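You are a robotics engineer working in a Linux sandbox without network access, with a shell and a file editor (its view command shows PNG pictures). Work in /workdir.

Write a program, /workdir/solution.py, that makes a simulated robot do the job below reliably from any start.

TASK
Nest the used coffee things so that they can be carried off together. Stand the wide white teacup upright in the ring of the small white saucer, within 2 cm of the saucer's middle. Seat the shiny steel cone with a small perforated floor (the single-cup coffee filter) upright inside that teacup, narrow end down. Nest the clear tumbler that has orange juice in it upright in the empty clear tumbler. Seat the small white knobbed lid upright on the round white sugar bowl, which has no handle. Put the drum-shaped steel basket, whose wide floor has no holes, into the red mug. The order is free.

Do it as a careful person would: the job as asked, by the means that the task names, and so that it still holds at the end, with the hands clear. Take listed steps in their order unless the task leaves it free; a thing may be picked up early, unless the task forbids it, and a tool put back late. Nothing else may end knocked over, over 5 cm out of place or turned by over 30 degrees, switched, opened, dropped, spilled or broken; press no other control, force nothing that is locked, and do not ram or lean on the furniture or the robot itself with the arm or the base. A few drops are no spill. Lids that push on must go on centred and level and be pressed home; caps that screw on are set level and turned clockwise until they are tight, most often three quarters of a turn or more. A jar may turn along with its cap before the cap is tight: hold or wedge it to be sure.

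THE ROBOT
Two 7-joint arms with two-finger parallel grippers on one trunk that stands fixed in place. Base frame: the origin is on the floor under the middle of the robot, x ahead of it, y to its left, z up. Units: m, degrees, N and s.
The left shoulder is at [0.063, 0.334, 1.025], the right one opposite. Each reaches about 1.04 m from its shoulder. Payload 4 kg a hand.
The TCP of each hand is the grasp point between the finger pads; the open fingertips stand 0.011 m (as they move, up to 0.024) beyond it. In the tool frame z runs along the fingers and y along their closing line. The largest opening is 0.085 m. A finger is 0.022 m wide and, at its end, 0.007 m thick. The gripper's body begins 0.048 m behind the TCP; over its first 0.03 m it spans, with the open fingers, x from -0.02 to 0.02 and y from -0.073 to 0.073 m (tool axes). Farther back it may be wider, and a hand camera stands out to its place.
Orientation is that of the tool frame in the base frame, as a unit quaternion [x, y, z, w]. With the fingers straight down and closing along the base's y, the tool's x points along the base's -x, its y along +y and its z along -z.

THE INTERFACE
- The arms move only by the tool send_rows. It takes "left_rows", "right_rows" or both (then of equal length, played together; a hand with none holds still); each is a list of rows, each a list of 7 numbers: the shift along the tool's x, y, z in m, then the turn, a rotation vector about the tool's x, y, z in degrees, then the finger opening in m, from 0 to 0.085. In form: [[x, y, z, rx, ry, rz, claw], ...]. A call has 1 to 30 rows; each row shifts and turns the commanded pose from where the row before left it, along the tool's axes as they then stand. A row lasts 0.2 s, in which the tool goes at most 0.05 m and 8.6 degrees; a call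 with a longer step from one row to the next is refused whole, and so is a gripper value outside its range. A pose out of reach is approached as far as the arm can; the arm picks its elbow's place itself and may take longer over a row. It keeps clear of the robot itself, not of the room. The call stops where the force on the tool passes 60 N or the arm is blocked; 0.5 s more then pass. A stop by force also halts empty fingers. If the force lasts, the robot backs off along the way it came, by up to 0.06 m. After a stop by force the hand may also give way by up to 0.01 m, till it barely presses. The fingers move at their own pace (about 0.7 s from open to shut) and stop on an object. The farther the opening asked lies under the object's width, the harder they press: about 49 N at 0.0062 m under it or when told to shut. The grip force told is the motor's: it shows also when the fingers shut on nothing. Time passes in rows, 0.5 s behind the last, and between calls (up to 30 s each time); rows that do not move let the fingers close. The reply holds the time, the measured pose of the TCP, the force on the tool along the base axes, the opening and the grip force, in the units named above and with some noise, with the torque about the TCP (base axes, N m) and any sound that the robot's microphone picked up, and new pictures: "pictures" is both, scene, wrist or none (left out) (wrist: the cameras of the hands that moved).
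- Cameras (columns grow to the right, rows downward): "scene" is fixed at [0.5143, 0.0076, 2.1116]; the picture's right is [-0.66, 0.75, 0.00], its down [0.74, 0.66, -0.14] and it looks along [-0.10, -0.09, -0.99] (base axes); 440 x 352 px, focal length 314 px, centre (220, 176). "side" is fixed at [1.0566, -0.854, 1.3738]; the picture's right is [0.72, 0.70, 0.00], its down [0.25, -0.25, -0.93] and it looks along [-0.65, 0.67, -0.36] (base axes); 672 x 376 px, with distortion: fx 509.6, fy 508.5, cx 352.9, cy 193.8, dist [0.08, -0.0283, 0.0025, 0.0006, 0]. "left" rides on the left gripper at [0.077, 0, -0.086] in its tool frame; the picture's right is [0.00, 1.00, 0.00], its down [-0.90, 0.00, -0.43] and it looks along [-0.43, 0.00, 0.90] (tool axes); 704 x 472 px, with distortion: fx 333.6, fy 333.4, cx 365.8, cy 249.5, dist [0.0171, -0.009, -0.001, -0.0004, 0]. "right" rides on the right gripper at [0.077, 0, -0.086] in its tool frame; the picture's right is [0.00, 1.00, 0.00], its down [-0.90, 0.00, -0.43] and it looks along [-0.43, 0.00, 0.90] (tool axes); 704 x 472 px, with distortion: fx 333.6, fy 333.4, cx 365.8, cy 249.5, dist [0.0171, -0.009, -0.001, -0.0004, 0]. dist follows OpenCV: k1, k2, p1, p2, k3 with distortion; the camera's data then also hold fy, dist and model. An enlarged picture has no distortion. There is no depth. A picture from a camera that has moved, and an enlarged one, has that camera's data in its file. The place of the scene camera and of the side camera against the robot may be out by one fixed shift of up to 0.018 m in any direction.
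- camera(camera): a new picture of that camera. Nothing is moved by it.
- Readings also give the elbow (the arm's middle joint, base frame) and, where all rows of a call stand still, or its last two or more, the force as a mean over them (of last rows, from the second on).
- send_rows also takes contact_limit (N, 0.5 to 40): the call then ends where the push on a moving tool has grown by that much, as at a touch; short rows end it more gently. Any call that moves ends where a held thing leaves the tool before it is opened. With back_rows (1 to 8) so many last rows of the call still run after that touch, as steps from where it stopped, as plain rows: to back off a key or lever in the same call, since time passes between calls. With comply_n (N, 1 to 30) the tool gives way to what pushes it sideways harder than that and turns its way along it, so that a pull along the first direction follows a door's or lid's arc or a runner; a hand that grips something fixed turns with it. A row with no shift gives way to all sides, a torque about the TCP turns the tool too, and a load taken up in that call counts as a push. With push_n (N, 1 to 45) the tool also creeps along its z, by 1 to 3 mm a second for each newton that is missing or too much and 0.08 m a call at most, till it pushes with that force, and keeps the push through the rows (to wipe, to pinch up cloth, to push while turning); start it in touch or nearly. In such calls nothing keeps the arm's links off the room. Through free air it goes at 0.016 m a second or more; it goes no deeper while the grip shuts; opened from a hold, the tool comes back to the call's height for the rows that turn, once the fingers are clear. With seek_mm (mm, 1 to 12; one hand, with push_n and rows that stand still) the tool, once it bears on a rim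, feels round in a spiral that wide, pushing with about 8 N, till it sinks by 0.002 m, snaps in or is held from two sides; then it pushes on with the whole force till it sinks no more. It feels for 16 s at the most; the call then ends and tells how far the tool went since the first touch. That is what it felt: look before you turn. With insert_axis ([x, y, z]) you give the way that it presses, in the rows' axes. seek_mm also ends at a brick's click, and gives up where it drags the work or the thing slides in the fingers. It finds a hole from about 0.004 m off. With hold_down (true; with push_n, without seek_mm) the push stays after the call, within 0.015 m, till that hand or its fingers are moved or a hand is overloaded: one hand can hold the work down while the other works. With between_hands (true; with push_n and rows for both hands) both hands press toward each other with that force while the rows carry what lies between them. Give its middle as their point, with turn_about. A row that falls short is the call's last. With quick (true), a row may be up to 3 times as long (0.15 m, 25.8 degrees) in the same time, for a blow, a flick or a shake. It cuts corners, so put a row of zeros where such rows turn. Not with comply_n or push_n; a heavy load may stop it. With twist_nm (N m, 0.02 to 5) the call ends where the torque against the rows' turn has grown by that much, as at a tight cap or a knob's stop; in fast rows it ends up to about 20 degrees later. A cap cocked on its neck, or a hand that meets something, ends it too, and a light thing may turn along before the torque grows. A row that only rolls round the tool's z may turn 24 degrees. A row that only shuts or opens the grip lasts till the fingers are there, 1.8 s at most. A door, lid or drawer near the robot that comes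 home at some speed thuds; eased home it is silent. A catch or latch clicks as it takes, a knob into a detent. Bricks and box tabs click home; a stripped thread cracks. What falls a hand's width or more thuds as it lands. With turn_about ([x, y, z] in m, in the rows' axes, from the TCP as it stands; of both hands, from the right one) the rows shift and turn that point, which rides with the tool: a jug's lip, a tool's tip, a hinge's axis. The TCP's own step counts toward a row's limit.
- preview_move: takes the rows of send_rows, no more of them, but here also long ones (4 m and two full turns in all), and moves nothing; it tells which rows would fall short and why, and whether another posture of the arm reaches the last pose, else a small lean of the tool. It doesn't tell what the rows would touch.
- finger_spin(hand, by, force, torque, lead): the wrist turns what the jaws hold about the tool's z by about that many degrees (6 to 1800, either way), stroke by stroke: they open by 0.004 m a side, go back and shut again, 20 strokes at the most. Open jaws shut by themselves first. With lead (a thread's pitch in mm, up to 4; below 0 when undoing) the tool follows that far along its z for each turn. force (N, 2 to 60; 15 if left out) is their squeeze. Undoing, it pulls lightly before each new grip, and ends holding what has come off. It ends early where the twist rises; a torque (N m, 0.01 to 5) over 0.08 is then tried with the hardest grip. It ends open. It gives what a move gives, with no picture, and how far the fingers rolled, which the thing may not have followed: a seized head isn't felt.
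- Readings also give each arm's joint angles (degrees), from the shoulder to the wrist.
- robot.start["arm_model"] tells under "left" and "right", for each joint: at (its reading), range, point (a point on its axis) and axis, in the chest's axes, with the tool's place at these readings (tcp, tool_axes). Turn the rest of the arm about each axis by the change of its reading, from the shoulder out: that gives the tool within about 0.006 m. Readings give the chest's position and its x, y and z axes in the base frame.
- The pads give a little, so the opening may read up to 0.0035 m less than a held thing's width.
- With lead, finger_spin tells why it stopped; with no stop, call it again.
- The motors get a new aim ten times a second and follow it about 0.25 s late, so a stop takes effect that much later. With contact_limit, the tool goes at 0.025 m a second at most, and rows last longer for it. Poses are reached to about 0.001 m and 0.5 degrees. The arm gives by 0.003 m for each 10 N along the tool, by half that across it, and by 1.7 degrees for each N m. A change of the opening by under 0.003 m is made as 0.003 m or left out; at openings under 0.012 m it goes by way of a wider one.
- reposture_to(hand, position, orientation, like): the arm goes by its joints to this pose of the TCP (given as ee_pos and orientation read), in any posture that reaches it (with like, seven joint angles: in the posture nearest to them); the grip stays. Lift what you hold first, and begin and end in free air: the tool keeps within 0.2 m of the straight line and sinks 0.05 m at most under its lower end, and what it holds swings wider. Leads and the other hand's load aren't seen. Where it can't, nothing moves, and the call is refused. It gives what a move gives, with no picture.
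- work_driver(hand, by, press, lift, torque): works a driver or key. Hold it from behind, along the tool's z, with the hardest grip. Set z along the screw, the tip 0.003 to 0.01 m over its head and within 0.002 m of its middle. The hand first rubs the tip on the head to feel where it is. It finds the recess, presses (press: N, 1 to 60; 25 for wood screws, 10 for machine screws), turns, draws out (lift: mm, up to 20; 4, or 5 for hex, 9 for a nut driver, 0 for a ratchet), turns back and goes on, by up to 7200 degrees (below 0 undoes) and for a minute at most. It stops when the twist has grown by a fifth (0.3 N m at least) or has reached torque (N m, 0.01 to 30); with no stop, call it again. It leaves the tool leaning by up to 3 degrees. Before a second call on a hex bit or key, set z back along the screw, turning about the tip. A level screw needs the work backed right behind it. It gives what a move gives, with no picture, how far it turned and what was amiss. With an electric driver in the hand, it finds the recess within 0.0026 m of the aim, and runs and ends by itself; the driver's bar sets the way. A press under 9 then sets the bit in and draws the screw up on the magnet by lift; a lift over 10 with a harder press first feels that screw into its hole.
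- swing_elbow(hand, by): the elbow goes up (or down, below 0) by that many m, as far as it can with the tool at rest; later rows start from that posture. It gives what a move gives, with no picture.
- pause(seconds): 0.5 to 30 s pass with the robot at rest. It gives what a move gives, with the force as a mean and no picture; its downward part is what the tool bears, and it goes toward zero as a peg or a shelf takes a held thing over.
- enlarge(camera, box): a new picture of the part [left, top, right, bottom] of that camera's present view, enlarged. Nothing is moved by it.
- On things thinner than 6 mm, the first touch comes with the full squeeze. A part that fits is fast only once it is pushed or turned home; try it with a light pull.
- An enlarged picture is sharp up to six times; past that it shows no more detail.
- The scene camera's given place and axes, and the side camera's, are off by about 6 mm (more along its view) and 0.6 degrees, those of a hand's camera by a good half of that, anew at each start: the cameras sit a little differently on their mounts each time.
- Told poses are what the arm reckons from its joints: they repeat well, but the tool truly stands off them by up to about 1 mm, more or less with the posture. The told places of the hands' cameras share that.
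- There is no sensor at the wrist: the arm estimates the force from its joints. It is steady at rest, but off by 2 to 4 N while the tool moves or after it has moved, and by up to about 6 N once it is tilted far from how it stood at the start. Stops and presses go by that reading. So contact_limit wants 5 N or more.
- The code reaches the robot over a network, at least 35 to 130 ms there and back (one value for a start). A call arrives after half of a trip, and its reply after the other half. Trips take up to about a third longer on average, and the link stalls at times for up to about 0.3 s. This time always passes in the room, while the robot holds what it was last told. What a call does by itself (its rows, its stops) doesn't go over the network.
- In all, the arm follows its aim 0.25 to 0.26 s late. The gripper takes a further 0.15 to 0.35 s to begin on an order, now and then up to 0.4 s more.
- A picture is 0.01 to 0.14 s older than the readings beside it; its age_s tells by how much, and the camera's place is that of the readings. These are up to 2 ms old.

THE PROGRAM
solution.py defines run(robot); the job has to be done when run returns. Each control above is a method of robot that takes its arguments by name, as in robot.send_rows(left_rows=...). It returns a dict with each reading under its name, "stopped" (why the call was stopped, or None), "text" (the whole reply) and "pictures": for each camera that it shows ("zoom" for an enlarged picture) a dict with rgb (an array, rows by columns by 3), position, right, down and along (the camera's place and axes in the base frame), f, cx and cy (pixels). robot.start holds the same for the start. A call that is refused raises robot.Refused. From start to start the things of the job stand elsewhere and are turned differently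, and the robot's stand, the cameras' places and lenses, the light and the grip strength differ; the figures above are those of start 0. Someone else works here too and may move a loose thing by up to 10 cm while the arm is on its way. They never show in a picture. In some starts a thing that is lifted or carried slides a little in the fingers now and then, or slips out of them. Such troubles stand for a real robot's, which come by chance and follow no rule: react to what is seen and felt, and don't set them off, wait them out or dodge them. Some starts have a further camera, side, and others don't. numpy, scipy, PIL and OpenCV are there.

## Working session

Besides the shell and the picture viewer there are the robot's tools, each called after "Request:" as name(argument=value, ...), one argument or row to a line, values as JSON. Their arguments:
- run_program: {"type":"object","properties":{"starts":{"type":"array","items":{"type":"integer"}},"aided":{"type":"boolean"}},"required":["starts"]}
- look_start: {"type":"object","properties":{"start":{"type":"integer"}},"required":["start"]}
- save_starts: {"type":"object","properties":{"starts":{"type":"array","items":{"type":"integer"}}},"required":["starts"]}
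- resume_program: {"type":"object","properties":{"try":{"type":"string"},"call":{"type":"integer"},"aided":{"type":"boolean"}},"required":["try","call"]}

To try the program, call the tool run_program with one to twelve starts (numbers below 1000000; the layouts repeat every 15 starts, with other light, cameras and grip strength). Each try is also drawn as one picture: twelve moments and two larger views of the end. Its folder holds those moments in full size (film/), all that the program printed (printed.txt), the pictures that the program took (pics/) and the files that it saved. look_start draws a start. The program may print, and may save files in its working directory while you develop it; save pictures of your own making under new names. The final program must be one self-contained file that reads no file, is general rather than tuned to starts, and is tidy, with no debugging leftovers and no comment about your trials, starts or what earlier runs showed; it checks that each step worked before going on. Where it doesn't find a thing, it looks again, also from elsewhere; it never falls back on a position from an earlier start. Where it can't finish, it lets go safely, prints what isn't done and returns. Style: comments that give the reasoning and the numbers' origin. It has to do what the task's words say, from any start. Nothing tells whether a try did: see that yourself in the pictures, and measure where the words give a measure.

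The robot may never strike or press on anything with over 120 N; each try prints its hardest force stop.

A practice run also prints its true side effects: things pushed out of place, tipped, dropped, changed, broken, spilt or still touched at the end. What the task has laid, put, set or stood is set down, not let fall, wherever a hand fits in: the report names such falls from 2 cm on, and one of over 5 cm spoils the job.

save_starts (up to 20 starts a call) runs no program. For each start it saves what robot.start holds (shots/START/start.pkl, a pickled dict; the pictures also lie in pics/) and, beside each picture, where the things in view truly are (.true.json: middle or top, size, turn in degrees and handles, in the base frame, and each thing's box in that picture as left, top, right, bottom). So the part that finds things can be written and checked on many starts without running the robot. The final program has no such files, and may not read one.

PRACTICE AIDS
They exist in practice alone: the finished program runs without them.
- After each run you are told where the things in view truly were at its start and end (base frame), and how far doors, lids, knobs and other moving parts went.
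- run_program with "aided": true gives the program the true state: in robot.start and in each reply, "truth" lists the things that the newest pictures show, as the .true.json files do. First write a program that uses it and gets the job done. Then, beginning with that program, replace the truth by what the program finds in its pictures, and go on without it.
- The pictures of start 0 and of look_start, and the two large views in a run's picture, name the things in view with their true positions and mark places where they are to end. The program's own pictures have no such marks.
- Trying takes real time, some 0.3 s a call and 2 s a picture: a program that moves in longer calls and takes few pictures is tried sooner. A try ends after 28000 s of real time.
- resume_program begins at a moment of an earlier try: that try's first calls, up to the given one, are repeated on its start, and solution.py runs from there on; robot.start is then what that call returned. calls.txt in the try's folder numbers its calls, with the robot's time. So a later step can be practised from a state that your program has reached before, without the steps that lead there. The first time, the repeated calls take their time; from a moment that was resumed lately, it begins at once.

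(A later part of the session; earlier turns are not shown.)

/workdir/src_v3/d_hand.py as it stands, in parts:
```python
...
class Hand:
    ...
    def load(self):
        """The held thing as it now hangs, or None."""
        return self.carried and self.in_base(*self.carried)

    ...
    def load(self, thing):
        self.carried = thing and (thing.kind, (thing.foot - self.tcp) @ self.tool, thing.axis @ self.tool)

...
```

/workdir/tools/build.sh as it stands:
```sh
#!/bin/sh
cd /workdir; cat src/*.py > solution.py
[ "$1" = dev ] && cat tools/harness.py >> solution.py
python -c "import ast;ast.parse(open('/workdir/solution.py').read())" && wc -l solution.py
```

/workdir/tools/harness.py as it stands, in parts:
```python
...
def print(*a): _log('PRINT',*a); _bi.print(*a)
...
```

Request:
run_program(
  starts=[1000,1001,1002,1003,1004,1005,1006,1007,1008,1009,1010,1011],
)

```text
start 1000: the program ran to its end; ended at 288 s after 203 calls; force stops 0; side effects: none; picture: runs/035_start1000/film.png
truly, at the start (base frame, m): teacup middle [0.537, 0.575, 0.941], turned -90.0 degrees; saucer middle [0.487, 0.4, 0.92], turned -42.0 degrees; single filter basket middle [0.574, 0.039, 0.923], turned -158.0 degrees; teacup top [0.537, 0.587, 0.917], turned -90.0 degrees; sugar bowl lid middle [0.513, 0.203, 0.928], turned -21.0 degrees; sugar bowl middle [0.609, -0.072, 0.942], turned -97.0 degrees; tumbler middle [0.466, -0.128, 0.956], turned -75.0 degrees; tumbler middle [0.445, -0.403, 0.956], turned -107.0 degrees; blind filter basket middle [0.611, -0.189, 0.922], turned -51.0 degrees; mug middle [0.585, -0.462, 0.957], turned -36.0 degrees
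truly, at the end (base frame, m): teacup middle [0.485, 0.389, 0.947], turned -104.0 degrees; saucer middle [0.487, 0.4, 0.92], turned -42.0 degrees; single filter basket middle [0.487, 0.4, 0.936], turned -147.0 degrees; teacup top [0.488, 0.401, 0.923], turned -104.0 degrees; sugar bowl lid middle [0.609, -0.072, 0.986], turned -16.0 degrees; sugar bowl middle [0.609, -0.072, 0.942], turned -97.0 degrees; tumbler middle [0.448, -0.404, 1.033], turned -96.0 degrees; tumbler middle [0.445, -0.404, 0.956], turned -108.0 degrees; blind filter basket middle [0.573, -0.453, 0.963], turned -1.0 degrees; mug middle [0.585, -0.462, 0.957], turned -35.0 degrees; sponge middle [0.695, -0.62, 0.926]; teaspoon middle [0.695, 0.52, 0.917], turned -87.0 degrees; grinder brush middle [0.677, 0.701, 0.92], turned -88.0 degrees
truly, parts that move: power button slides from 0 (shut) to 2 (open) mm: -0 at the start, -0 to -0 on the way, -0 at the end; one-cup button slides from 0 (shut) to 2 (open) mm: -0 at the start, -0 to -0 on the way, -0 at the end; two-cup button slides from 0 (shut) to 2 (open) mm: -0 at the start, -0 to -0 on the way, -0 at the end; hot water button slides from 0 (shut) to 2 (open) mm: -0 at the start, -0 to -0 on the way, -0 at the end; grind size dial turns from 0 (shut) to 120 (open) degrees: 60 at the start, 60 to 60 on the way, 60 at the end; kitchen scale tare button slides from 0 (shut) to 2 (open) mm: -0 at the start, -0 to -0 on the way, -0 at the end; steam knob turns from 0 (shut) to 90 (open) degrees: 0 at the start, 0 to 0 on the way, 0 at the end; steam wand turns from 0 (shut) to 38 (open) degrees: -0 at the start, -0 to -0 on the way, -0 at the end
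Setback: the cone filter is not where it was.

start 1001: the program ran to its end; ended at 269 s after 175 calls; force stops 0; side effects: none; picture: runs/035_start1001/film.png
truly, at the start (base frame, m): teacup middle [0.445, 0.489, 0.941], turned -90.0 degrees; saucer middle [0.458, 0.301, 0.92], turned -82.0 degrees; single filter basket middle [0.569, 0.083, 0.923], turned -94.0 degrees; teacup top [0.445, 0.501, 0.917], turned -90.0 degrees; sugar bowl lid middle [0.451, -0.02, 0.928], turned -1.0 degrees; sugar bowl middle [0.455, 0.152, 0.942], turned -4.0 degrees; tumbler middle [0.455, -0.159, 0.956], turned 72.0 degrees; tumbler middle [0.441, -0.421, 0.956], turned -19.0 degrees; blind filter basket middle [0.618, -0.169, 0.922], turned -84.0 degrees; mug middle [0.586, -0.464, 0.957], turned 27.0 degrees
truly, at the end (base frame, m): teacup middle [0.457, 0.289, 0.947], turned -92.0 degrees; saucer middle [0.458, 0.301, 0.92], turned -82.0 degrees; single filter basket middle [0.458, 0.302, 0.936], turned -93.0 degrees; teacup top [0.458, 0.301, 0.923], turned -92.0 degrees; sugar bowl lid middle [0.456, 0.152, 0.986], turned -1.0 degrees; sugar bowl middle [0.455, 0.152, 0.942], turned -4.0 degrees; tumbler middle [0.442, -0.421, 1.03], turned 59.0 degrees; tumbler middle [0.441, -0.421, 0.956], turned -19.0 degrees; blind filter basket middle [0.573, -0.473, 0.935], turned -99.0 degrees; mug middle [0.586, -0.464, 0.957], turned 29.0 degrees; sponge middle [0.695, -0.62, 0.926]; teaspoon middle [0.695, 0.52, 0.917], turned -87.0 degrees; grinder brush middle [0.677, 0.701, 0.92], turned -88.0 degrees
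truly, parts that move: power button slides from 0 (shut) to 2 (open) mm: -0 at the start, -0 to -0 on the way, -0 at the end; one-cup button slides from 0 (shut) to 2 (open) mm: -0 at the start, -0 to -0 on the way, -0 at the end; two-cup button slides from 0 (shut) to 2 (open) mm: -0 at the start, -0 to -0 on the way, -0 at the end; hot water button slides from 0 (shut) to 2 (open) mm: -0 at the start, -0 to -0 on the way, -0 at the end; grind size dial turns from 0 (shut) to 120 (open) degrees: 60 at the start, 60 to 60 on the way, 60 at the end; kitchen scale tare button slides from 0 (shut) to 2 (open) mm: -0 at the start, -0 to -0 on the way, -0 at the end; steam knob turns from 0 (shut) to 90 (open) degrees: 0 at the start, 0 to 0 on the way, 0 at the end; steam wand turns from 0 (shut) to 38 (open) degrees: -0 at the start, -0 to -0 on the way, -0 at the end

start 1002: the program ran to its end; ended at 349 s after 220 calls; force stops 0; side effects: none; picture: runs/035_start1002/film.png
truly, at the start (base frame, m): teacup middle [0.613, 0.372, 0.941], turned -90.0 degrees; saucer middle [0.737, 0.223, 0.92], turned -91.0 degrees; single filter basket middle [0.502, 0.141, 0.923], turned 131.0 degrees; teacup top [0.613, 0.384, 0.917], turned -90.0 degrees; sugar bowl lid middle [0.559, 0.0, 0.928], turned -111.0 degrees; sugar bowl middle [0.672, 0.018, 0.942], turned -179.0 degrees; tumbler middle [0.52, -0.138, 0.956], turned -127.0 degrees; tumbler middle [0.655, -0.394, 0.956], turned 166.0 degrees; blind filter basket middle [0.673, -0.151, 0.922], turned -80.0 degrees; mug middle [0.494, -0.415, 0.957], turned -173.0 degrees
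truly, at the end (base frame, m): teacup middle [0.739, 0.217, 0.947], turned -87.0 degrees; saucer middle [0.737, 0.223, 0.92], turned -91.0 degrees; single filter basket middle [0.738, 0.228, 0.936], turned 129.0 degrees; teacup top [0.738, 0.229, 0.923], turned -87.0 degrees; sugar bowl lid middle [0.672, 0.018, 0.986], turned -111.0 degrees; sugar bowl middle [0.672, 0.018, 0.942], turned -179.0 degrees; tumbler middle [0.654, -0.394, 1.03], turned -143.0 degrees; tumbler middle [0.654, -0.394, 0.956], turned 167.0 degrees; blind filter basket middle [0.514, -0.414, 0.963], turned -97.0 degrees; mug middle [0.495, -0.416, 0.957], turned -172.0 degrees
truly, parts that move: power button slides from 0 (shut) to 2 (open) mm: -0 at the start, -0 to -0 on the way, -0 at the end; grind size dial turns from 0 (shut) to 120 (open) degrees: 60 at the start, 60 to 60 on the way, 60 at the end; steam knob turns from 0 (shut) to 90 (open) degrees: 0 at the start, 0 to 0 on the way, 0 at the end; kitchen scale tare button slides from 0 (shut) to 2 (open) mm: -0 at the start, -0 to -0 on the way, -0 at the end; top drawer slides from 0 (shut) to 475 (open) mm: 0 at the start, 0 to 0 on the way, 0 at the end; grind button slides from 0 (shut) to 2 (open) mm: -0 at the start, -0 to -0 on the way, -0 at the end; steam wand turns from 0 (shut) to 38 (open) degrees: -0 at the start, -0 to -0 on the way, -0 at the end
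Setback: the teacup is not where it was.

start 1003: the program ran to its end; ended at 270 s after 185 calls; force stops 0; side effects: none; picture: runs/035_start1003/film.png
truly, at the start (base frame, m): teacup middle [0.492, 0.46, 0.941], turned -90.0 degrees; saucer middle [0.58, 0.28, 0.92], turned -90.0 degrees; single filter basket middle [0.472, -0.011, 0.923], turned 105.0 degrees; teacup top [0.492, 0.472, 0.917], turned -90.0 degrees; sugar bowl lid middle [0.622, -0.07, 0.928], turned -99.0 degrees; sugar bowl middle [0.595, 0.054, 0.942], turned 25.0 degrees; tumbler middle [0.418, -0.131, 0.956], turned -90.0 degrees; tumbler middle [0.452, -0.239, 0.956], turned 83.0 degrees; blind filter basket middle [0.516, -0.137, 0.922], turned -22.0 degrees; mug middle [0.605, -0.39, 0.957], turned -75.0 degrees
truly, at the end (base frame, m): teacup middle [0.579, 0.269, 0.947], turned -104.0 degrees; saucer middle [0.58, 0.28, 0.92], turned -90.0 degrees; single filter basket middle [0.581, 0.28, 0.936], turned 106.0 degrees; teacup top [0.582, 0.28, 0.923], turned -104.0 degrees; sugar bowl lid middle [0.595, 0.054, 0.986], turned -99.0 degrees; sugar bowl middle [0.595, 0.054, 0.942], turned 25.0 degrees; tumbler middle [0.452, -0.239, 1.03], turned -89.0 degrees; tumbler middle [0.452, -0.239, 0.956], turned 83.0 degrees; blind filter basket middle [0.602, -0.374, 0.935], turned -38.0 degrees; mug middle [0.605, -0.39, 0.957], turned -75.0 degrees; sponge middle [0.695, -0.57, 0.926]; teaspoon middle [0.695, 0.57, 0.917], turned -87.0 degrees
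truly, parts that move: one-cup button slides from 0 (shut) to 2 (open) mm: -0 at the start, -0 to -0 on the way, -0 at the end; two-cup button slides from 0 (shut) to 2 (open) mm: -0 at the start, -0 to -0 on the way, -0 at the end; hot water button slides from 0 (shut) to 2 (open) mm: -0 at the start, -0 to -0 on the way, -0 at the end; steam knob turns from 0 (shut) to 90 (open) degrees: 0 at the start, 0 to 0 on the way, 0 at the end; kitchen scale tare button slides from 0 (shut) to 2 (open) mm: -0 at the start, -0 to -0 on the way, -0 at the end; steam wand turns from 0 (shut) to 38 (open) degrees: -0 at the start, -0 to -0 on the way, -0 at the end
Setback: the cone filter is not where it was.

start 1004: the program ran to its end; ended at 275 s after 177 calls; force stops 0; side effects: none; picture: runs/035_start1004/film.png
truly, at the start (base frame, m): teacup middle [0.611, 0.563, 0.941], turned -90.0 degrees; saucer middle [0.564, 0.288, 0.92], turned -177.0 degrees; single filter basket middle [0.467, 0.145, 0.923], turned -175.0 degrees; teacup top [0.611, 0.575, 0.917], turned -90.0 degrees; sugar bowl lid middle [0.482, -0.004, 0.928], turned 149.0 degrees; sugar bowl middle [0.619, 0.115, 0.942], turned 7.0 degrees; tumbler middle [0.451, -0.122, 0.956], turned 23.0 degrees; tumbler middle [0.567, -0.228, 0.956], turned -85.0 degrees; blind filter basket middle [0.609, -0.076, 0.922], turned 42.0 degrees; mug middle [0.477, -0.482, 0.957], turned 9.0 degrees
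truly, at the end (base frame, m): teacup middle [0.56, 0.276, 0.947], turned -107.0 degrees; saucer middle [0.564, 0.288, 0.92], turned -177.0 degrees; single filter basket middle [0.564, 0.286, 0.936], turned -175.0 degrees; teacup top [0.564, 0.287, 0.923], turned -107.0 degrees; sugar bowl lid middle [0.619, 0.115, 0.986], turned 163.0 degrees; sugar bowl middle [0.619, 0.115, 0.942], turned 7.0 degrees; tumbler middle [0.567, -0.228, 1.03], turned 24.0 degrees; tumbler middle [0.567, -0.228, 0.956], turned -84.0 degrees; blind filter basket middle [0.462, -0.485, 0.935], turned 27.0 degrees; mug middle [0.477, -0.482, 0.957], turned 9.0 degrees; sponge middle [0.695, -0.57, 0.926]; teaspoon middle [0.695, 0.57, 0.917], turned -87.0 degrees
truly, parts that move: one-cup button slides from 0 (shut) to 2 (open) mm: -0 at the start, -0 to -0 on the way, -0 at the end; power button slides from 0 (shut) to 2 (open) mm: -0 at the start, -0 to -0 on the way, -0 at the end; two-cup button slides from 0 (shut) to 2 (open) mm: -0 at the start, -0 to -0 on the way, -0 at the end; hot water button slides from 0 (shut) to 2 (open) mm: -0 at the start, -0 to -0 on the way, -0 at the end; grind size dial turns from 0 (shut) to 120 (open) degrees: 60 at the start, 60 to 60 on the way, 60 at the end; kitchen scale tare button slides from 0 (shut) to 2 (open) mm: -0 at the start, -0 to -0 on the way, -0 at the end; steam knob turns from 0 (shut) to 90 (open) degrees: 0 at the start, 0 to 0 on the way, 0 at the end; top drawer slides from 0 (shut) to 475 (open) mm: 0 at the start, 0 to 0 on the way, 0 at the end

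start 1005: the program ran to its end; ended at 260 s after 175 calls; force stops 0; side effects: none; picture: runs/035_start1005/film.png
truly, at the start (base frame, m): teacup middle [0.485, 0.399, 0.941], turned -90.0 degrees; saucer middle [0.645, 0.253, 0.92], turned -50.0 degrees; single filter basket middle [0.48, 0.199, 0.923], turned -100.0 degrees; teacup top [0.485, 0.411, 0.917], turned -90.0 degrees; sugar bowl lid middle [0.481, -0.026, 0.928], turned 36.0 degrees; sugar bowl middle [0.634, 0.049, 0.942], turned 65.0 degrees; tumbler middle [0.555, -0.194, 0.956], turned 64.0 degrees; tumbler middle [0.481, -0.442, 0.956], turned -146.0 degrees; blind filter basket middle [0.643, -0.087, 0.922], turned -84.0 degrees; mug middle [0.55, -0.573, 0.957], turned -174.0 degrees
truly, at the end (base frame, m): teacup middle [0.643, 0.243, 0.947], turned -106.0 degrees; saucer middle [0.645, 0.253, 0.92], turned -50.0 degrees; single filter basket middle [0.646, 0.253, 0.936], turned -99.0 degrees; teacup top [0.647, 0.254, 0.923], turned -106.0 degrees; sugar bowl lid middle [0.634, 0.049, 0.986], turned 36.0 degrees; sugar bowl middle [0.634, 0.049, 0.942], turned 65.0 degrees; tumbler middle [0.481, -0.441, 1.031], turned 47.0 degrees; tumbler middle [0.481, -0.442, 0.956], turned -147.0 degrees; blind filter basket middle [0.568, -0.571, 0.965], turned -116.0 degrees; mug middle [0.55, -0.573, 0.957], turned -174.0 degrees
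truly, parts that move: one-cup button slides from 0 (shut) to 2 (open) mm: -0 at the start, -0 to -0 on the way, -0 at the end; two-cup button slides from 0 (shut) to 2 (open) mm: -0 at the start, -0 to -0 on the way, -0 at the end; hot water button slides from 0 (shut) to 2 (open) mm: -0 at the start, -0 to -0 on the way, -0 at the end; grind size dial turns from 0 (shut) to 120 (open) degrees: 60 at the start, 60 to 60 on the way, 60 at the end; steam knob turns from 0 (shut) to 90 (open) degrees: 0 at the start, 0 to 0 on the way, 0 at the end; kitchen scale tare button slides from 0 (shut) to 2 (open) mm: -0 at the start, -0 to -0 on the way, -0 at the end; grind button slides from 0 (shut) to 2 (open) mm: -0 at the start, -0 to -0 on the way, -0 at the end; steam wand turns from 0 (shut) to 38 (open) degrees: -0 at the start, -0 to -0 on the way, -0 at the end

start 1006: the program ran to its end; ended at 253 s after 173 calls; force stops 0; side effects: none; picture: runs/035_start1006/film.png
truly, at the start (base frame, m): teacup middle [0.473, 0.188, 0.941], turned -90.0 degrees; saucer middle [0.654, 0.212, 0.92], turned 103.0 degrees; single filter basket middle [0.557, 0.039, 0.923], turned -105.0 degrees; teacup top [0.473, 0.2, 0.917], turned -90.0 degrees; sugar bowl lid middle [0.51, -0.084, 0.928], turned 13.0 degrees; sugar bowl middle [0.662, -0.07, 0.942], turned -175.0 degrees; tumbler middle [0.476, -0.23, 0.956], turned -169.0 degrees; tumbler middle [0.586, -0.554, 0.956], turned 171.0 degrees; blind filter basket middle [0.668, -0.179, 0.922], turned -117.0 degrees; mug middle [0.683, -0.319, 0.957], turned 42.0 degrees
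truly, at the end (base frame, m): teacup middle [0.654, 0.199, 0.947], turned -89.0 degrees; saucer middle [0.654, 0.212, 0.92], turned 103.0 degrees; single filter basket middle [0.654, 0.211, 0.936], turned -90.0 degrees; teacup top [0.654, 0.211, 0.923], turned -89.0 degrees; sugar bowl lid middle [0.662, -0.071, 0.986], turned 13.0 degrees; sugar bowl middle [0.662, -0.07, 0.942], turned -175.0 degrees; tumbler middle [0.586, -0.554, 1.03], turned 176.0 degrees; tumbler middle [0.586, -0.554, 0.956], turned 171.0 degrees; blind filter basket middle [0.67, -0.331, 0.964], turned -71.0 degrees; mug middle [0.683, -0.319, 0.957], turned 42.0 degrees
truly, parts that move: power button slides from 0 (shut) to 2 (open) mm: -0 at the start, -0 to -0 on the way, -0 at the end; one-cup button slides from 0 (shut) to 2 (open) mm: -0 at the start, -0 to -0 on the way, -0 at the end; two-cup button slides from 0 (shut) to 2 (open) mm: -0 at the start, -0 to -0 on the way, -0 at the end; grind size dial turns from 0 (shut) to 120 (open) degrees: 60 at the start, 60 to 60 on the way, 60 at the end; hot water button slides from 0 (shut) to 2 (open) mm: -0 at the start, -0 to -0 on the way, -0 at the end; kitchen scale tare button slides from 0 (shut) to 2 (open) mm: -0 at the start, -0 to -0 on the way, -0 at the end; steam wand turns from 0 (shut) to 38 (open) degrees: -0 at the start, -0 to -0 on the way, -0 at the end; steam knob turns from 0 (shut) to 90 (open) degrees: 0 at the start, 0 to 0 on the way, 0 at the end

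start 1007: the program ran to its end; ended at 259 s after 174 calls; force stops 0; side effects: none; picture: runs/035_start1007/film.png
truly, at the start (base frame, m): teacup middle [0.375, 0.248, 0.941], turned -90.0 degrees; saucer middle [0.522, 0.191, 0.92], turned 0.0 degrees; single filter basket middle [0.388, 0.072, 0.923], turned -169.0 degrees; teacup top [0.375, 0.26, 0.917], turned -90.0 degrees; sugar bowl lid middle [0.41, -0.07, 0.928], turned -90.0 degrees; sugar bowl middle [0.547, -0.008, 0.942], turned -71.0 degrees; tumbler middle [0.477, -0.186, 0.956], turned 99.0 degrees; tumbler middle [0.457, -0.319, 0.956], turned -105.0 degrees; blind filter basket middle [0.57, -0.25, 0.922], turned -90.0 degrees; mug middle [0.493, -0.491, 0.957], turned -54.0 degrees
truly, at the end (base frame, m): teacup middle [0.522, 0.18, 0.947], turned -91.0 degrees; saucer middle [0.522, 0.191, 0.92], turned 0.0 degrees; single filter basket middle [0.522, 0.192, 0.936], turned -168.0 degrees; teacup top [0.523, 0.192, 0.923], turned -91.0 degrees; sugar bowl lid middle [0.548, -0.008, 0.986], turned -75.0 degrees; sugar bowl middle [0.547, -0.008, 0.942], turned -71.0 degrees; tumbler middle [0.457, -0.319, 1.03], turned 101.0 degrees; tumbler middle [0.457, -0.319, 0.956], turned -105.0 degrees; blind filter basket middle [0.483, -0.477, 0.964], turned -90.0 degrees; mug middle [0.493, -0.491, 0.957], turned -54.0 degrees; grinder brush middle [0.627, 0.651, 0.92], turned -88.0 degrees; sponge middle [0.645, -0.67, 0.926]; teaspoon middle [0.645, 0.47, 0.917], turned -87.0 degrees; steel milk jug middle [0.71, -0.54, 0.965], turned 110.0 degrees
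truly, parts that move: power button slides from 0 (shut) to 2 (open) mm: -0 at the start, -0 to -0 on the way, -0 at the end; one-cup button slides from 0 (shut) to 2 (open) mm: -0 at the start, -0 to -0 on the way, -0 at the end; grind size dial turns from 0 (shut) to 120 (open) degrees: 60 at the start, 60 to 60 on the way, 60 at the end; two-cup button slides from 0 (shut) to 2 (open) mm: -0 at the start, -0 to -0 on the way, -0 at the end; hot water button slides from 0 (shut) to 2 (open) mm: -0 at the start, -0 to -0 on the way, -0 at the end; kitchen scale tare button slides from 0 (shut) to 2 (open) mm: -0 at the start, -0 to -0 on the way, -0 at the end; steam knob turns from 0 (shut) to 90 (open) degrees: 0 at the start, 0 to 0 on the way, 0 at the end; top drawer slides from 0 (shut) to 475 (open) mm: 0 at the start, 0 to 0 on the way, 0 at the end

start 1008: the program ran to its end; ended at 272 s after 184 calls; force stops 0; side effects: none; picture: runs/035_start1008/film.png
truly, at the start (base frame, m): teacup middle [0.549, 0.385, 0.941], turned -90.0 degrees; saucer middle [0.572, 0.196, 0.92], turned -179.0 degrees; single filter basket middle [0.436, 0.122, 0.923], turned 163.0 degrees; teacup top [0.549, 0.397, 0.917], turned -90.0 degrees; sugar bowl lid middle [0.441, 0.01, 0.928], turned -55.0 degrees; sugar bowl middle [0.584, 0.03, 0.942], turned -126.0 degrees; tumbler middle [0.433, -0.182, 0.956], turned -66.0 degrees; tumbler middle [0.578, -0.377, 0.956], turned -139.0 degrees; blind filter basket middle [0.587, -0.176, 0.922], turned 151.0 degrees; mug middle [0.445, -0.437, 0.957], turned 103.0 degrees
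truly, at the end (base frame, m): teacup middle [0.573, 0.184, 0.947], turned -89.0 degrees; saucer middle [0.572, 0.196, 0.92], turned -179.0 degrees; single filter basket middle [0.572, 0.195, 0.936], turned 153.0 degrees; teacup top [0.573, 0.196, 0.923], turned -89.0 degrees; sugar bowl lid middle [0.585, 0.029, 0.986], turned -56.0 degrees; sugar bowl middle [0.584, 0.03, 0.942], turned -126.0 degrees; tumbler middle [0.578, -0.377, 1.03], turned -83.0 degrees; tumbler middle [0.578, -0.377, 0.956], turned -139.0 degrees; blind filter basket middle [0.449, -0.455, 0.964], turned 136.0 degrees; mug middle [0.445, -0.437, 0.957], turned 103.0 degrees; sponge middle [0.695, -0.62, 0.926]; teaspoon middle [0.695, 0.52, 0.917], turned -87.0 degrees; grinder brush middle [0.677, 0.701, 0.92], turned -88.0 degrees
truly, parts that move: grind size dial turns from 0 (shut) to 120 (open) degrees: 60 at the start, 60 to 60 on the way, 60 at the end; steam knob turns from 0 (shut) to 90 (open) degrees: 0 at the start, 0 to 0 on the way, 0 at the end; kitchen scale tare button slides from 0 (shut) to 2 (open) mm: -0 at the start, -0 to -0 on the way, -0 at the end; steam wand turns from 0 (shut) to 38 (open) degrees: -0 at the start, -0 to -0 on the way, -0 at the end
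Setback: the cone filter is not where it was.

start 1009: the program ran to its end; ended at 347 s after 221 calls; force stops 0; side effects: none; picture: runs/035_start1009/film.png
truly, at the start (base frame, m): teacup middle [0.447, 0.538, 0.941], turned -90.0 degrees; saucer middle [0.669, 0.279, 0.92], turned -89.0 degrees; single filter basket middle [0.449, 0.158, 0.923], turned 78.0 degrees; teacup top [0.447, 0.55, 0.917], turned -90.0 degrees; sugar bowl lid middle [0.478, 0.044, 0.928], turned -144.0 degrees; sugar bowl middle [0.6, 0.03, 0.942], turned -90.0 degrees; tumbler middle [0.446, -0.113, 0.956], turned 73.0 degrees; tumbler middle [0.481, -0.452, 0.956], turned -17.0 degrees; blind filter basket middle [0.603, -0.088, 0.922], turned 113.0 degrees; mug middle [0.595, -0.29, 0.957], turned -155.0 degrees
truly, at the end (base frame, m): teacup middle [0.668, 0.27, 0.947], turned -98.0 degrees; saucer middle [0.669, 0.279, 0.92], turned -89.0 degrees; single filter basket middle [0.67, 0.282, 0.936], turned 78.0 degrees; teacup top [0.67, 0.282, 0.923], turned -98.0 degrees; sugar bowl lid middle [0.601, 0.03, 0.986], turned -144.0 degrees; sugar bowl middle [0.6, 0.03, 0.942], turned -90.0 degrees; tumbler middle [0.481, -0.452, 1.03], turned 59.0 degrees; tumbler middle [0.481, -0.452, 0.956], turned -17.0 degrees; blind filter basket middle [0.609, -0.284, 0.935], turned 157.0 degrees; mug middle [0.595, -0.29, 0.957], turned -155.0 degrees; sponge middle [0.695, -0.57, 0.926]; teaspoon middle [0.695, 0.57, 0.917], turned -87.0 degrees
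truly, parts that move: one-cup button slides from 0 (shut) to 2 (open) mm: -0 at the start, -0 to -0 on the way, -0 at the end; power button slides from 0 (shut) to 2 (open) mm: -0 at the start, -0 to -0 on the way, -0 at the end; two-cup button slides from 0 (shut) to 2 (open) mm: -0 at the start, -0 to -0 on the way, -0 at the end; hot water button slides from 0 (shut) to 2 (open) mm: -0 at the start, -0 to -0 on the way, -0 at the end; grind size dial turns from 0 (shut) to 120 (open) degrees: 60 at the start, 60 to 60 on the way, 60 at the end; kitchen scale tare button slides from 0 (shut) to 2 (open) mm: -0 at the start, -0 to -0 on the way, -0 at the end; steam knob turns from 0 (shut) to 90 (open) degrees: 0 at the start, 0 to 0 on the way, 0 at the end; second drawer slides from 0 (shut) to 475 (open) mm: 0 at the start, 0 to 0 on the way, 0 at the end
Setback: the teacup is not where it was.

start 1010: the program ran to its end; ended at 271 s after 175 calls; force stops 0; side effects: none; picture: runs/035_start1010/film.png
truly, at the start (base frame, m): teacup middle [0.444, 0.386, 0.941], turned -90.0 degrees; saucer middle [0.578, 0.157, 0.92], turned 5.0 degrees; single filter basket middle [0.432, 0.061, 0.923], turned -26.0 degrees; teacup top [0.444, 0.398, 0.917], turned -90.0 degrees; sugar bowl lid middle [0.46, -0.07, 0.928], turned -90.0 degrees; sugar bowl middle [0.584, -0.018, 0.942], turned -33.0 degrees; tumbler middle [0.519, -0.17, 0.956], turned 5.0 degrees; tumbler middle [0.477, -0.492, 0.956], turned 140.0 degrees; blind filter basket middle [0.626, -0.219, 0.922], turned -3.0 degrees; mug middle [0.55, -0.366, 0.957], turned 9.0 degrees
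truly, at the end (base frame, m): teacup middle [0.576, 0.145, 0.947], turned -104.0 degrees; saucer middle [0.578, 0.157, 0.92], turned 5.0 degrees; single filter basket middle [0.579, 0.155, 0.936], turned -26.0 degrees; teacup top [0.579, 0.156, 0.923], turned -104.0 degrees; sugar bowl lid middle [0.584, -0.018, 0.986], turned -60.0 degrees; sugar bowl middle [0.584, -0.018, 0.942], turned -33.0 degrees; tumbler middle [0.477, -0.492, 1.03], turned -7.0 degrees; tumbler middle [0.477, -0.492, 0.956], turned 140.0 degrees; blind filter basket middle [0.535, -0.37, 0.964], turned 12.0 degrees; mug middle [0.55, -0.366, 0.957], turned 9.0 degrees; grinder brush middle [0.677, 0.651, 0.92], turned -88.0 degrees
truly, parts that move: power button slides from 0 (shut) to 2 (open) mm: -0 at the start, -0 to -0 on the way, -0 at the end; one-cup button slides from 0 (shut) to 2 (open) mm: -0 at the start, -0 to -0 on the way, -0 at the end; two-cup button slides from 0 (shut) to 2 (open) mm: -0 at the start, -0 to -0 on the way, -0 at the end; hot water button slides from 0 (shut) to 2 (open) mm: -0 at the start, -0 to -0 on the way, -0 at the end; kitchen scale tare button slides from 0 (shut) to 2 (open) mm: -0 at the start, -0 to -0 on the way, -0 at the end; steam knob turns from 0 (shut) to 90 (open) degrees: 0 at the start, 0 to 0 on the way, 0 at the end; steam wand turns from 0 (shut) to 38 (open) degrees: -0 at the start, -0 to -0 on the way, -0 at the end

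start 1011: the program ran to its end; ended at 258 s after 175 calls; force stops 0; side effects: none; picture: runs/035_start1011/film.png
truly, at the start (base frame, m): teacup middle [0.428, 0.287, 0.941], turned -90.0 degrees; saucer middle [0.58, 0.18, 0.92], turned -90.0 degrees; single filter basket middle [0.449, 0.059, 0.923], turned -79.0 degrees; teacup top [0.428, 0.299, 0.917], turned -90.0 degrees; sugar bowl lid middle [0.423, -0.077, 0.928], turned -170.0 degrees; sugar bowl middle [0.58, -0.04, 0.942], turned 5.0 degrees; tumbler middle [0.489, -0.219, 0.956], turned -173.0 degrees; tumbler middle [0.453, -0.47, 0.956], turned -74.0 degrees; blind filter basket middle [0.622, -0.158, 0.922], turned 95.0 degrees; mug middle [0.566, -0.619, 0.957], turned 71.0 degrees
truly, at the end (base frame, m): teacup middle [0.581, 0.17, 0.947], turned -89.0 degrees; saucer middle [0.58, 0.18, 0.92], turned -90.0 degrees; single filter basket middle [0.581, 0.181, 0.936], turned -75.0 degrees; teacup top [0.581, 0.182, 0.923], turned -89.0 degrees; sugar bowl lid middle [0.581, -0.04, 0.986], turned -170.0 degrees; sugar bowl middle [0.58, -0.04, 0.942], turned 5.0 degrees; tumbler middle [0.453, -0.47, 1.031], turned 173.0 degrees; tumbler middle [0.453, -0.47, 0.956], turned -74.0 degrees; blind filter basket middle [0.56, -0.636, 0.965], turned 110.0 degrees; mug middle [0.566, -0.619, 0.957], turned 71.0 degrees; grinder brush middle [0.677, 0.651, 0.92], turned -88.0 degrees; sponge middle [0.695, -0.67, 0.926]
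truly, parts that move: power button slides from 0 (shut) to 2 (open) mm: -0 at the start, -0 to -0 on the way, -0 at the end; one-cup button slides from 0 (shut) to 2 (open) mm: -0 at the start, -0 to -0 on the way, -0 at the end; two-cup button slides from 0 (shut) to 2 (open) mm: -0 at the start, -0 to -0 on the way, -0 at the end; grind size dial turns from 0 (shut) to 120 (open) degrees: 60 at the start, 60 to 60 on the way, 60 at the end; hot water button slides from 0 (shut) to 2 (open) mm: -0 at the start, -0 to -0 on the way, -0 at the end; kitchen scale tare button slides from 0 (shut) to 2 (open) mm: -0 at the start, -0 to -0 on the way, -0 at the end; steam knob turns from 0 (shut) to 90 (open) degrees: 0 at the start, 0 to 0 on the way, 0 at the end; top drawer slides from 0 (shut) to 475 (open) mm: 0 at the start, 0 to 0 on the way, 0 at the end
```

View /workdir/runs/035_start1000/film.png

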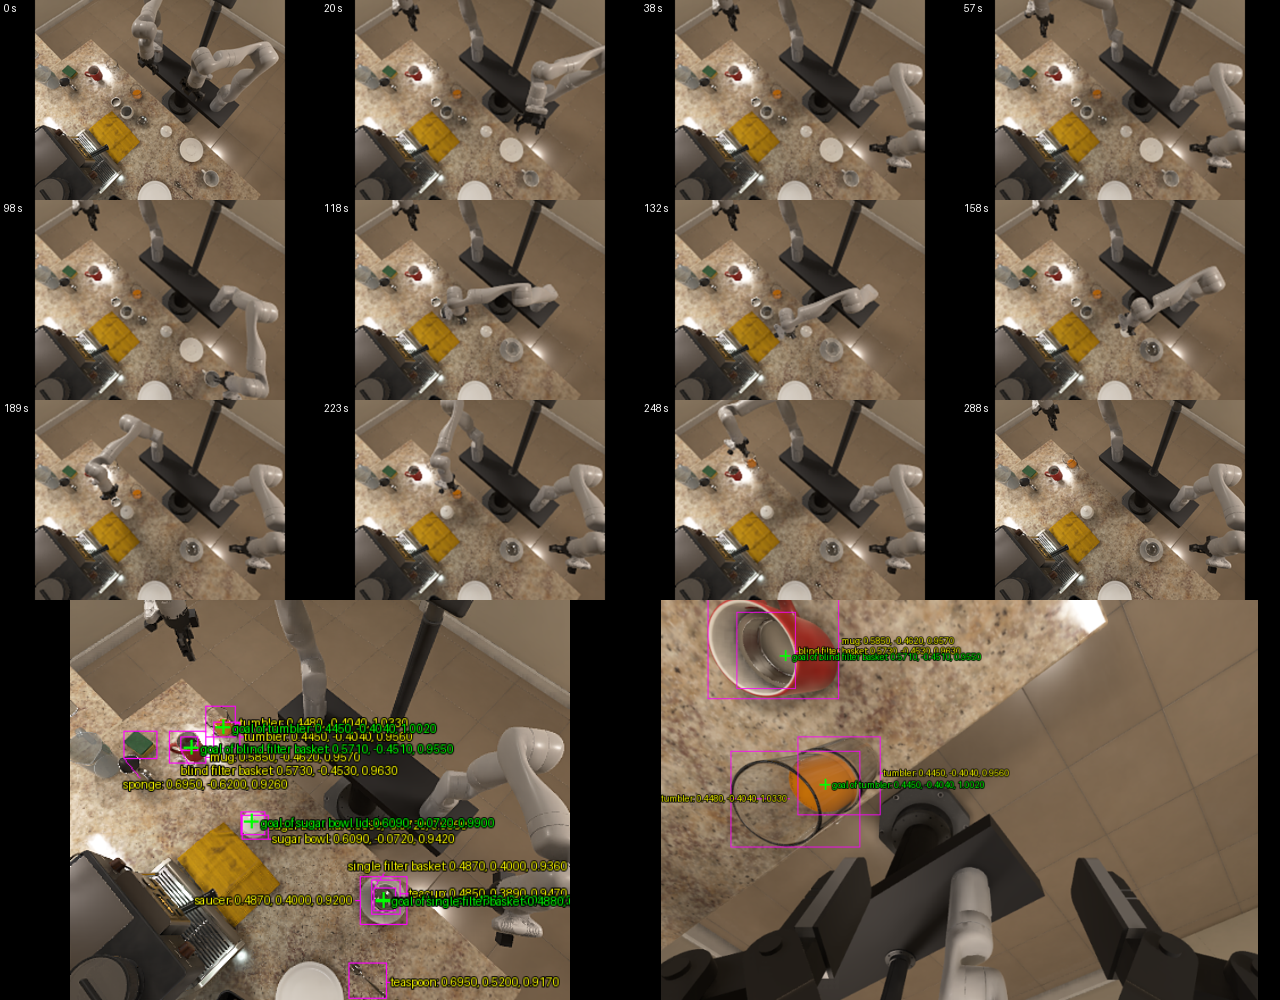

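```bash
cd /workdir; ls runs/035_start1000 runs/035_start1000/film; ls runs/035_start1000/pics | tail -30; tail -70 runs/035_start1000/calls.txt | tr '\n' ';'; cp solution.py solution_v4_final.txt
```

```text
runs/035_start1000:
calls.txt
film
film.png
pics
printed.txt
solution.py

runs/035_start1000/film:
00_0s.png
01_20s.png
02_38s.png
03_57s.png
04_98s.png
05_118s.png
06_132s.png
07_158s.png
08_189s.png
09_223s.png
10_248s.png
11_288s.png
178_right.json
178_right.png
183_right.json
183_right.png
186_right.json
186_right.png
207_right.json
207_right.png
209_right.json
209_right.png
211_right.json
211_right.png
213_right.json
213_right.png
215_right.json
215_right.png
217_right.json
217_right.png
219_right.json
219_right.png
222_right.json
222_right.png
225_left.json
225_left.png
227_left.json
227_left.png
229_left.json
229_left.png
231_left.json
231_left.png
134 210.1 s send_rows;135 211.3 s send_rows;136 212.0 s send_rows;137 214.0 s send_rows;138 214.0 s camera;139 215.0 s send_rows;140 215.0 s camera;141 217.9 s send_rows;142 217.9 s camera;143 219.7 s send_rows;144 219.7 s camera;145 220.6 s send_rows;146 223.1 s send_rows;147 224.8 s send_rows;148 226.2 s send_rows;149 226.2 s camera;150 229.2 s send_rows;151 229.2 s camera;152 233.0 s send_rows;153 233.1 s camera;154 235.6 s send_rows;155 236.4 s send_rows;156 238.3 s send_rows;157 238.4 s camera;158 240.4 s send_rows;159 241.6 s send_rows;160 241.6 s camera;161 244.0 s send_rows;162 244.7 s send_rows;163 247.7 s send_rows;164 248.4 s send_rows;165 249.8 s send_rows;166 250.5 s send_rows;167 251.9 s send_rows;168 252.6 s send_rows;169 254.0 s send_rows;170 254.7 s send_rows;171 255.9 s send_rows;172 256.7 s send_rows;173 258.0 s send_rows;174 258.9 s send_rows;175 260.1 s send_rows;176 261.7 s send_rows;177 263.2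 s send_rows;178 264.8 s send_rows;179 264.8 s camera;180 265.8 s send_rows;181 265.8 s camera;182 268.0 s send_rows;183 268.0 s camera;184 269.8 s send_rows;185 269.8 s camera;186 271.9 s send_rows;187 271.9 s camera;188 272.9 s send_rows;189 272.9 s camera;190 275.3 s send_rows;191 275.3 s camera;192 276.3 s send_rows;193 276.4 s camera;194 279.3 s send_rows;195 281.8 s send_rows;196 281.9 s camera;197 283.0 s send_rows;198 283.1 s camera;199 284.6 s send_rows;200 284.6 s camera;201 285.7 s send_rows;202 285.8 s camera;203 287.8 s send_rows;
```

View /workdir/start0/pics/000_side.png

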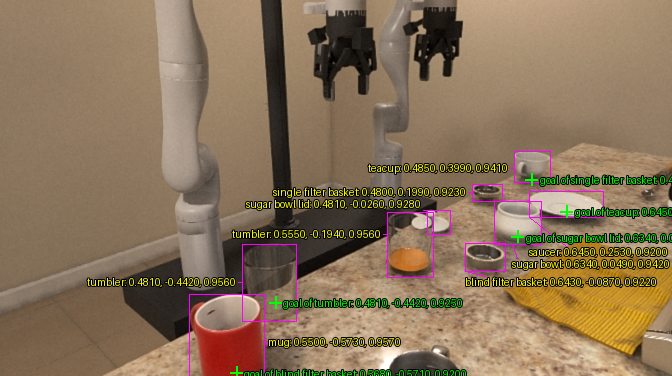

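```bash
cd /workdir && ls start0 start0/pics shots | head -40; python - <<'E'
import json,glob
f=sorted(glob.glob('shots/*/pics/*.true.json'))[0]; print(f)
T=json.load(open(f))
T=T if isinstance(T,list) else T.get('things',T)
for t in T:
    print(json.dumps(t)[:330])
E
cat tools/exp_push.py tools/exp_ledge.py | cut -c1-220
```

```text
shots:
0
1
10
11
12
13
14
2
3
4
5
6
7
8
9

start0:
pics

start0/pics:
000_left.json
000_left.png
000_right.json
000_right.png
000_scene.json
000_scene.png
000_side.json
000_side.png
shots/0/pics/000_left.true.json
{"name": "teacup", "centre": [0.485, 0.399, 0.941], "size": [0.112, 0.086, 0.062], "yaw": -90.0, "tilt": 0, "foot_top_z": [0.91, 0.972], "handles": [[0.485, 0.346, 0.95]], "box": [508, 269, 618, 344]}
{"name": "saucer", "centre": [0.645, 0.253, 0.92], "size": [0.15, 0.148, 0.02], "yaw": -50.0, "tilt": 0, "foot_top_z": [0.91, 0.93], "box": [370, 346, 474, 421]}
{"name": "single filter basket", "centre": [0.48, 0.199, 0.923], "size": [0.069, 0.069, 0.026], "yaw": -100.0, "tilt": 0, "foot_top_z": [0.91, 0.936], "box": [359, 267, 415, 316]}
{"name": "teacup", "top": [0.485, 0.411, 0.917], "size": [0.035, 0.035], "yaw": -90.0}
{"name": "sugar bowl lid", "centre": [0.481, -0.026, 0.928], "size": [0.078, 0.078, 0.036], "yaw": 36.0, "tilt": 0, "foot_top_z": [0.91, 0.946], "handles": [[0.481, -0.026, 0.942]], "box": [177, 259, 241, 312]}
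{"name": "sugar bowl", "centre": [0.634, 0.049, 0.942], "size": [0.089, 0.089, 0.065], "yaw": 65.0, "tilt": 0, "foot_top_z": [0.91, 0.975], "box": [242, 356, 310, 428]}
{"name": "tumbler", "centre": [0.555, -0.194, 0.956], "size": [0.08, 0.078, 0.092], "yaw": 64.0, "tilt": 0, "foot_top_z": [0.91, 1.002], "box": [7, 308, 128, 405]}
{"name": "tumbler", "centre": [0.481, -0.442, 0.956], "size": [0.08, 0.078, 0.092], "yaw": -146.0, "tilt": 0, "foot_top_z": [0.91, 1.002]}
{"name": "blind filter basket", "centre": [0.643, -0.087, 0.922], "size": [0.069, 0.069, 0.023], "yaw": -84.0, "tilt": 0, "foot_top_z": [0.91, 0.933], "box": [162, 365, 178, 386]}
{"name": "mug", "centre": [0.55, -0.573, 0.957], "size": [0.116, 0.078, 0.095], "yaw": -174.0, "tilt": 0, "foot_top_z": [0.91, 1.005], "handles": [[0.497, -0.578, 0.965]]}

def state():
    G=sorted([t for t in _S['truth'] if t[0]=='glass'],key=lambda t:t[1][2])
    return f"up z{G[1][1][2]*1000-1030:.0f} t{G[1][2]} d{_r((G[1][1]-G[0][1])[:2],0)} low t{G[0][2]} z{G[0][1][2]*1000-956:.0f}",G
def hop(hand,foot,tool):
    for k,d in enumerate([np.zeros(3)]+[0.0012*heading(a) for a in(0,180,60,240,120,300)]):
        if k: hand.move(*hand.pose_for(foot+d+0.0095*UP,tool))
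        hand.feel(*hand.pose_for(foot+d-0.012*UP,tool),step=0.002)
        _log('TRIAL hop',k,f"z{(hand.load.foot[2]-foot[2])*1000:.1f}",state()[0])
        if hand.load.foot[2]-foot[2]<0.003: break
    return k
def _run0(robot):
    job=Job(robot); hand=job.hands[1]; hand.mount=np.array(MOUNT); job.counter=COUNTER
    robot.camera(camera='scene')
    G=sorted([t for t in _S['truth'] if t[0]=='glass'],key=lambda t:t[1][1])
    job.note(Thing('glass',np.r_[G[0][1][:2],COUNTER])); job.note(Thing('juice',np.r_[G[1][1][:2],COUNTER]))
    _,stance,tool=plan([hand],job.things['juice'],job.things['glass'],[])
    job.take(hand,'juice',stance); top=job.things['glass'].top; job.lift(hand,top)
    job.go_beside(hand, top, tool, hand.pose_for(top + 0.015 * UP, tool)[0][2], 0.072)
    host=job.confirm('glass',[job.check_load(hand)],0.02)
    job.travel(hand,*hand.pose_for(host.top,tool)); foot=seated('juice',host).foot
    hand.move(*hand.pose_for(host.top+0.005*UP,tool),step=0.02)
    hop(hand,foot,tool)
    for n in (4,10,20,30):
        plumb=hand.tool[2]
        hand.send([[0,0,0,*(t*plumb).tolist(),0.0] for t in [1.25]*8+[-1.25]*8],push_n=n,insert_axis=(-plumb).tolist())
        _log('TRIAL push',n,f"z{(hand.load.foot[2]-foot[2])*1000:.1f}",state()[0])
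    job.let_go(hand); _log('TRIAL end',state()[0])
    hand.move(hand.tcp+[-0.2,0,-0.04],tool_frame(180,60)); hand.view()
MOUNT=[0.000841, 0.000161, -0.004948, -0.003614, -0.001057, 0.001555]; COUNTER=0.91025

def play(hand,poses,**o):
    rows,place,axes=[],hand.tcp,hand.tool
    for p,a in poses:
        rows.append([*((p-place)@axes).tolist(),*Rotation.from_matrix(axes.T@a).as_rotvec(degrees=True).tolist(),float(hand.gap_asked)]); place,axes=p,a
    return hand.send(rows,**o)
def state():
    G=sorted([t for t in _S['truth'] if t[0]=='glass'],key=lambda t:t[1][2])
    return f"up z{G[1][1][2]*1000-1030:.0f} t{G[1][2]} d{_r((G[1][1]-G[0][1])[:2],0)} low t{G[0][2]} z{G[0][1][2]*1000-956:.0f}",G
def wobble(hand,foot,tool,amp,rad,n=28,per=8):
    poses=[]
    for i in range(1,n+1):
        env=min(1,i/3,(n-i)/4); tcp,tl=hand.pose_for(foot+(0.008-0.0062*min(1,i/(n-3)))*UP,tool)
        piv=foot+0.018*UP; R=Rotation.from_rotvec(amp*env*heading(360*i/per),degrees=True).as_matrix()
        poses.append((piv+R@(tcp-piv)+rad*env*heading(360*i/per+90),R@tl))
    return bool(play(hand,poses,contact_limit=9))
def hop(hand,foot,tool):
    for k,d in enumerate([np.zeros(3)]+[0.0012*heading(a) for a in(0,180,60,240,120,300)]):
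        if k: hand.move(*hand.pose_for(foot+d+0.0095*UP,tool))
        hand.feel(*hand.pose_for(foot+d+0.0012*UP,tool),step=0.002)
        if hand.load.foot[2]-foot[2]<0.003: break
    return k
def _run0(robot):
    job=Job(robot); hand=job.hands[1]; hand.mount=np.array(MOUNT); job.counter=COUNTER
    robot.camera(camera='scene')
    G=sorted([t for t in _S['truth'] if t[0]=='glass'],key=lambda t:t[1][1])
    job.note(Thing('glass',np.r_[G[0][1][:2],COUNTER])); job.note(Thing('juice',np.r_[G[1][1][:2],COUNTER]))
    stance=(195,0,1); tool=tool_frame(180)
    for name,off in TRIALS:
        job.take(hand,'juice',stance); top=job.things['glass'].top; job.lift(hand,top)
        job.go_beside(hand, top, tool, hand.pose_for(top + 0.015 * UP, tool)[0][2], 0.072)
        host=job.confirm('glass',[job.check_load(hand)],0.02); off3=np.r_[off,0]/1000
        job.travel(hand,*hand.pose_for(host.top+off3,tool)); foot=seated('juice',host).foot+off3
        hand.move(*hand.pose_for(host.top+off3+0.005*UP,tool),step=0.02)
        hand.feel(*hand.pose_for(foot+0.009*UP,tool)); s0=state()[0]
        if name=='hop': r=hop(hand,foot,tool)
        else: r=wobble(hand,foot,tool,*name)
        _log('TRIAL',name,off,'before',s0,'|',r,f"z{(hand.load.foot[2]-foot[2])*1000:.1f}",'after',state()[0])
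        hand.move(hand.tcp+0.03*UP,step=0.005)
        if state()[1][0][1][2]>0.96: _log('TRIAL wedged'); hand.move(hand.tcp-0.03*UP,step=0.005); return
        job.put_back(hand,stance); job.rise(hand,hand.tcp)
        job.things['glass']=Thing('glass',np.r_[state()[1][0 if state()[1][0][1][1]<state()[1][1][1][1] else 1][1][:2],COUNTER])
MOUNT=[0.000841, 0.000161, -0.004948, -0.003614, -0.001057, 0.001555]; COUNTER=0.91025
OFFS=[(1.5,0),(-1.5,0),(0,1.5),(0,-1.5)]
TRIALS=[(n,o) for n in((2.0,0.0),(0.0,0.0012),'hop',(0.0,0.0)) for o in OFFS]
```

```bash
cd /workdir && tools/build.sh dev
```

```text
1128 solution.py
```

Request:
run_program(
  starts=[1000],
  aided=true,
)

```text
start 1000: the program ran to its end; ended at 246 s after 175 calls; force stops 0; side effects: none; picture: runs/036_start1000/film.png
truly, at the start (base frame, m): teacup middle [0.537, 0.575, 0.941], turned -90.0 degrees; saucer middle [0.487, 0.4, 0.92], turned -42.0 degrees; single filter basket middle [0.574, 0.039, 0.923], turned -158.0 degrees; teacup top [0.537, 0.587, 0.917], turned -90.0 degrees; sugar bowl lid middle [0.513, 0.203, 0.928], turned -21.0 degrees; sugar bowl middle [0.609, -0.072, 0.942], turned -97.0 degrees; tumbler middle [0.466, -0.128, 0.956], turned -75.0 degrees; tumbler middle [0.445, -0.403, 0.956], turned -107.0 degrees; blind filter basket middle [0.611, -0.189, 0.922], turned -51.0 degrees; mug middle [0.585, -0.462, 0.957], turned -36.0 degrees
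truly, at the end (base frame, m): teacup middle [0.485, 0.39, 0.947], turned -104.0 degrees; saucer middle [0.487, 0.4, 0.92], turned -42.0 degrees; single filter basket middle [0.488, 0.401, 0.936], turned -145.0 degrees; teacup top [0.488, 0.401, 0.923], turned -104.0 degrees; sugar bowl lid middle [0.609, -0.073, 0.986], turned -21.0 degrees; sugar bowl middle [0.609, -0.072, 0.942], turned -97.0 degrees; tumbler middle [0.445, -0.404, 1.03], turned -90.0 degrees; tumbler middle [0.445, -0.404, 0.956], turned -107.0 degrees; blind filter basket middle [0.573, -0.452, 0.935], turned 8.0 degrees; mug middle [0.585, -0.461, 0.957], turned -35.0 degrees; sponge middle [0.695, -0.62, 0.926]; teaspoon middle [0.695, 0.52, 0.917], turned -87.0 degrees; grinder brush middle [0.677, 0.701, 0.92], turned -88.0 degrees
truly, parts that move: power button slides from 0 (shut) to 2 (open) mm: -0 at the start, -0 to -0 on the way, -0 at the end; one-cup button slides from 0 (shut) to 2 (open) mm: -0 at the start, -0 to -0 on the way, -0 at the end; two-cup button slides from 0 (shut) to 2 (open) mm: -0 at the start, -0 to -0 on the way, -0 at the end; hot water button slides from 0 (shut) to 2 (open) mm: -0 at the start, -0 to -0 on the way, -0 at the end; grind size dial turns from 0 (shut) to 120 (open) degrees: 60 at the start, 60 to 60 on the way, 60 at the end; kitchen scale tare button slides from 0 (shut) to 2 (open) mm: -0 at the start, -0 to -0 on the way, -0 at the end; steam knob turns from 0 (shut) to 90 (open) degrees: 0 at the start, 0 to 0 on the way, 0 at the end; steam wand turns from 0 (shut) to 38 (open) degrees: -0 at the start, -0 to -0 on the way, -0 at the end
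```

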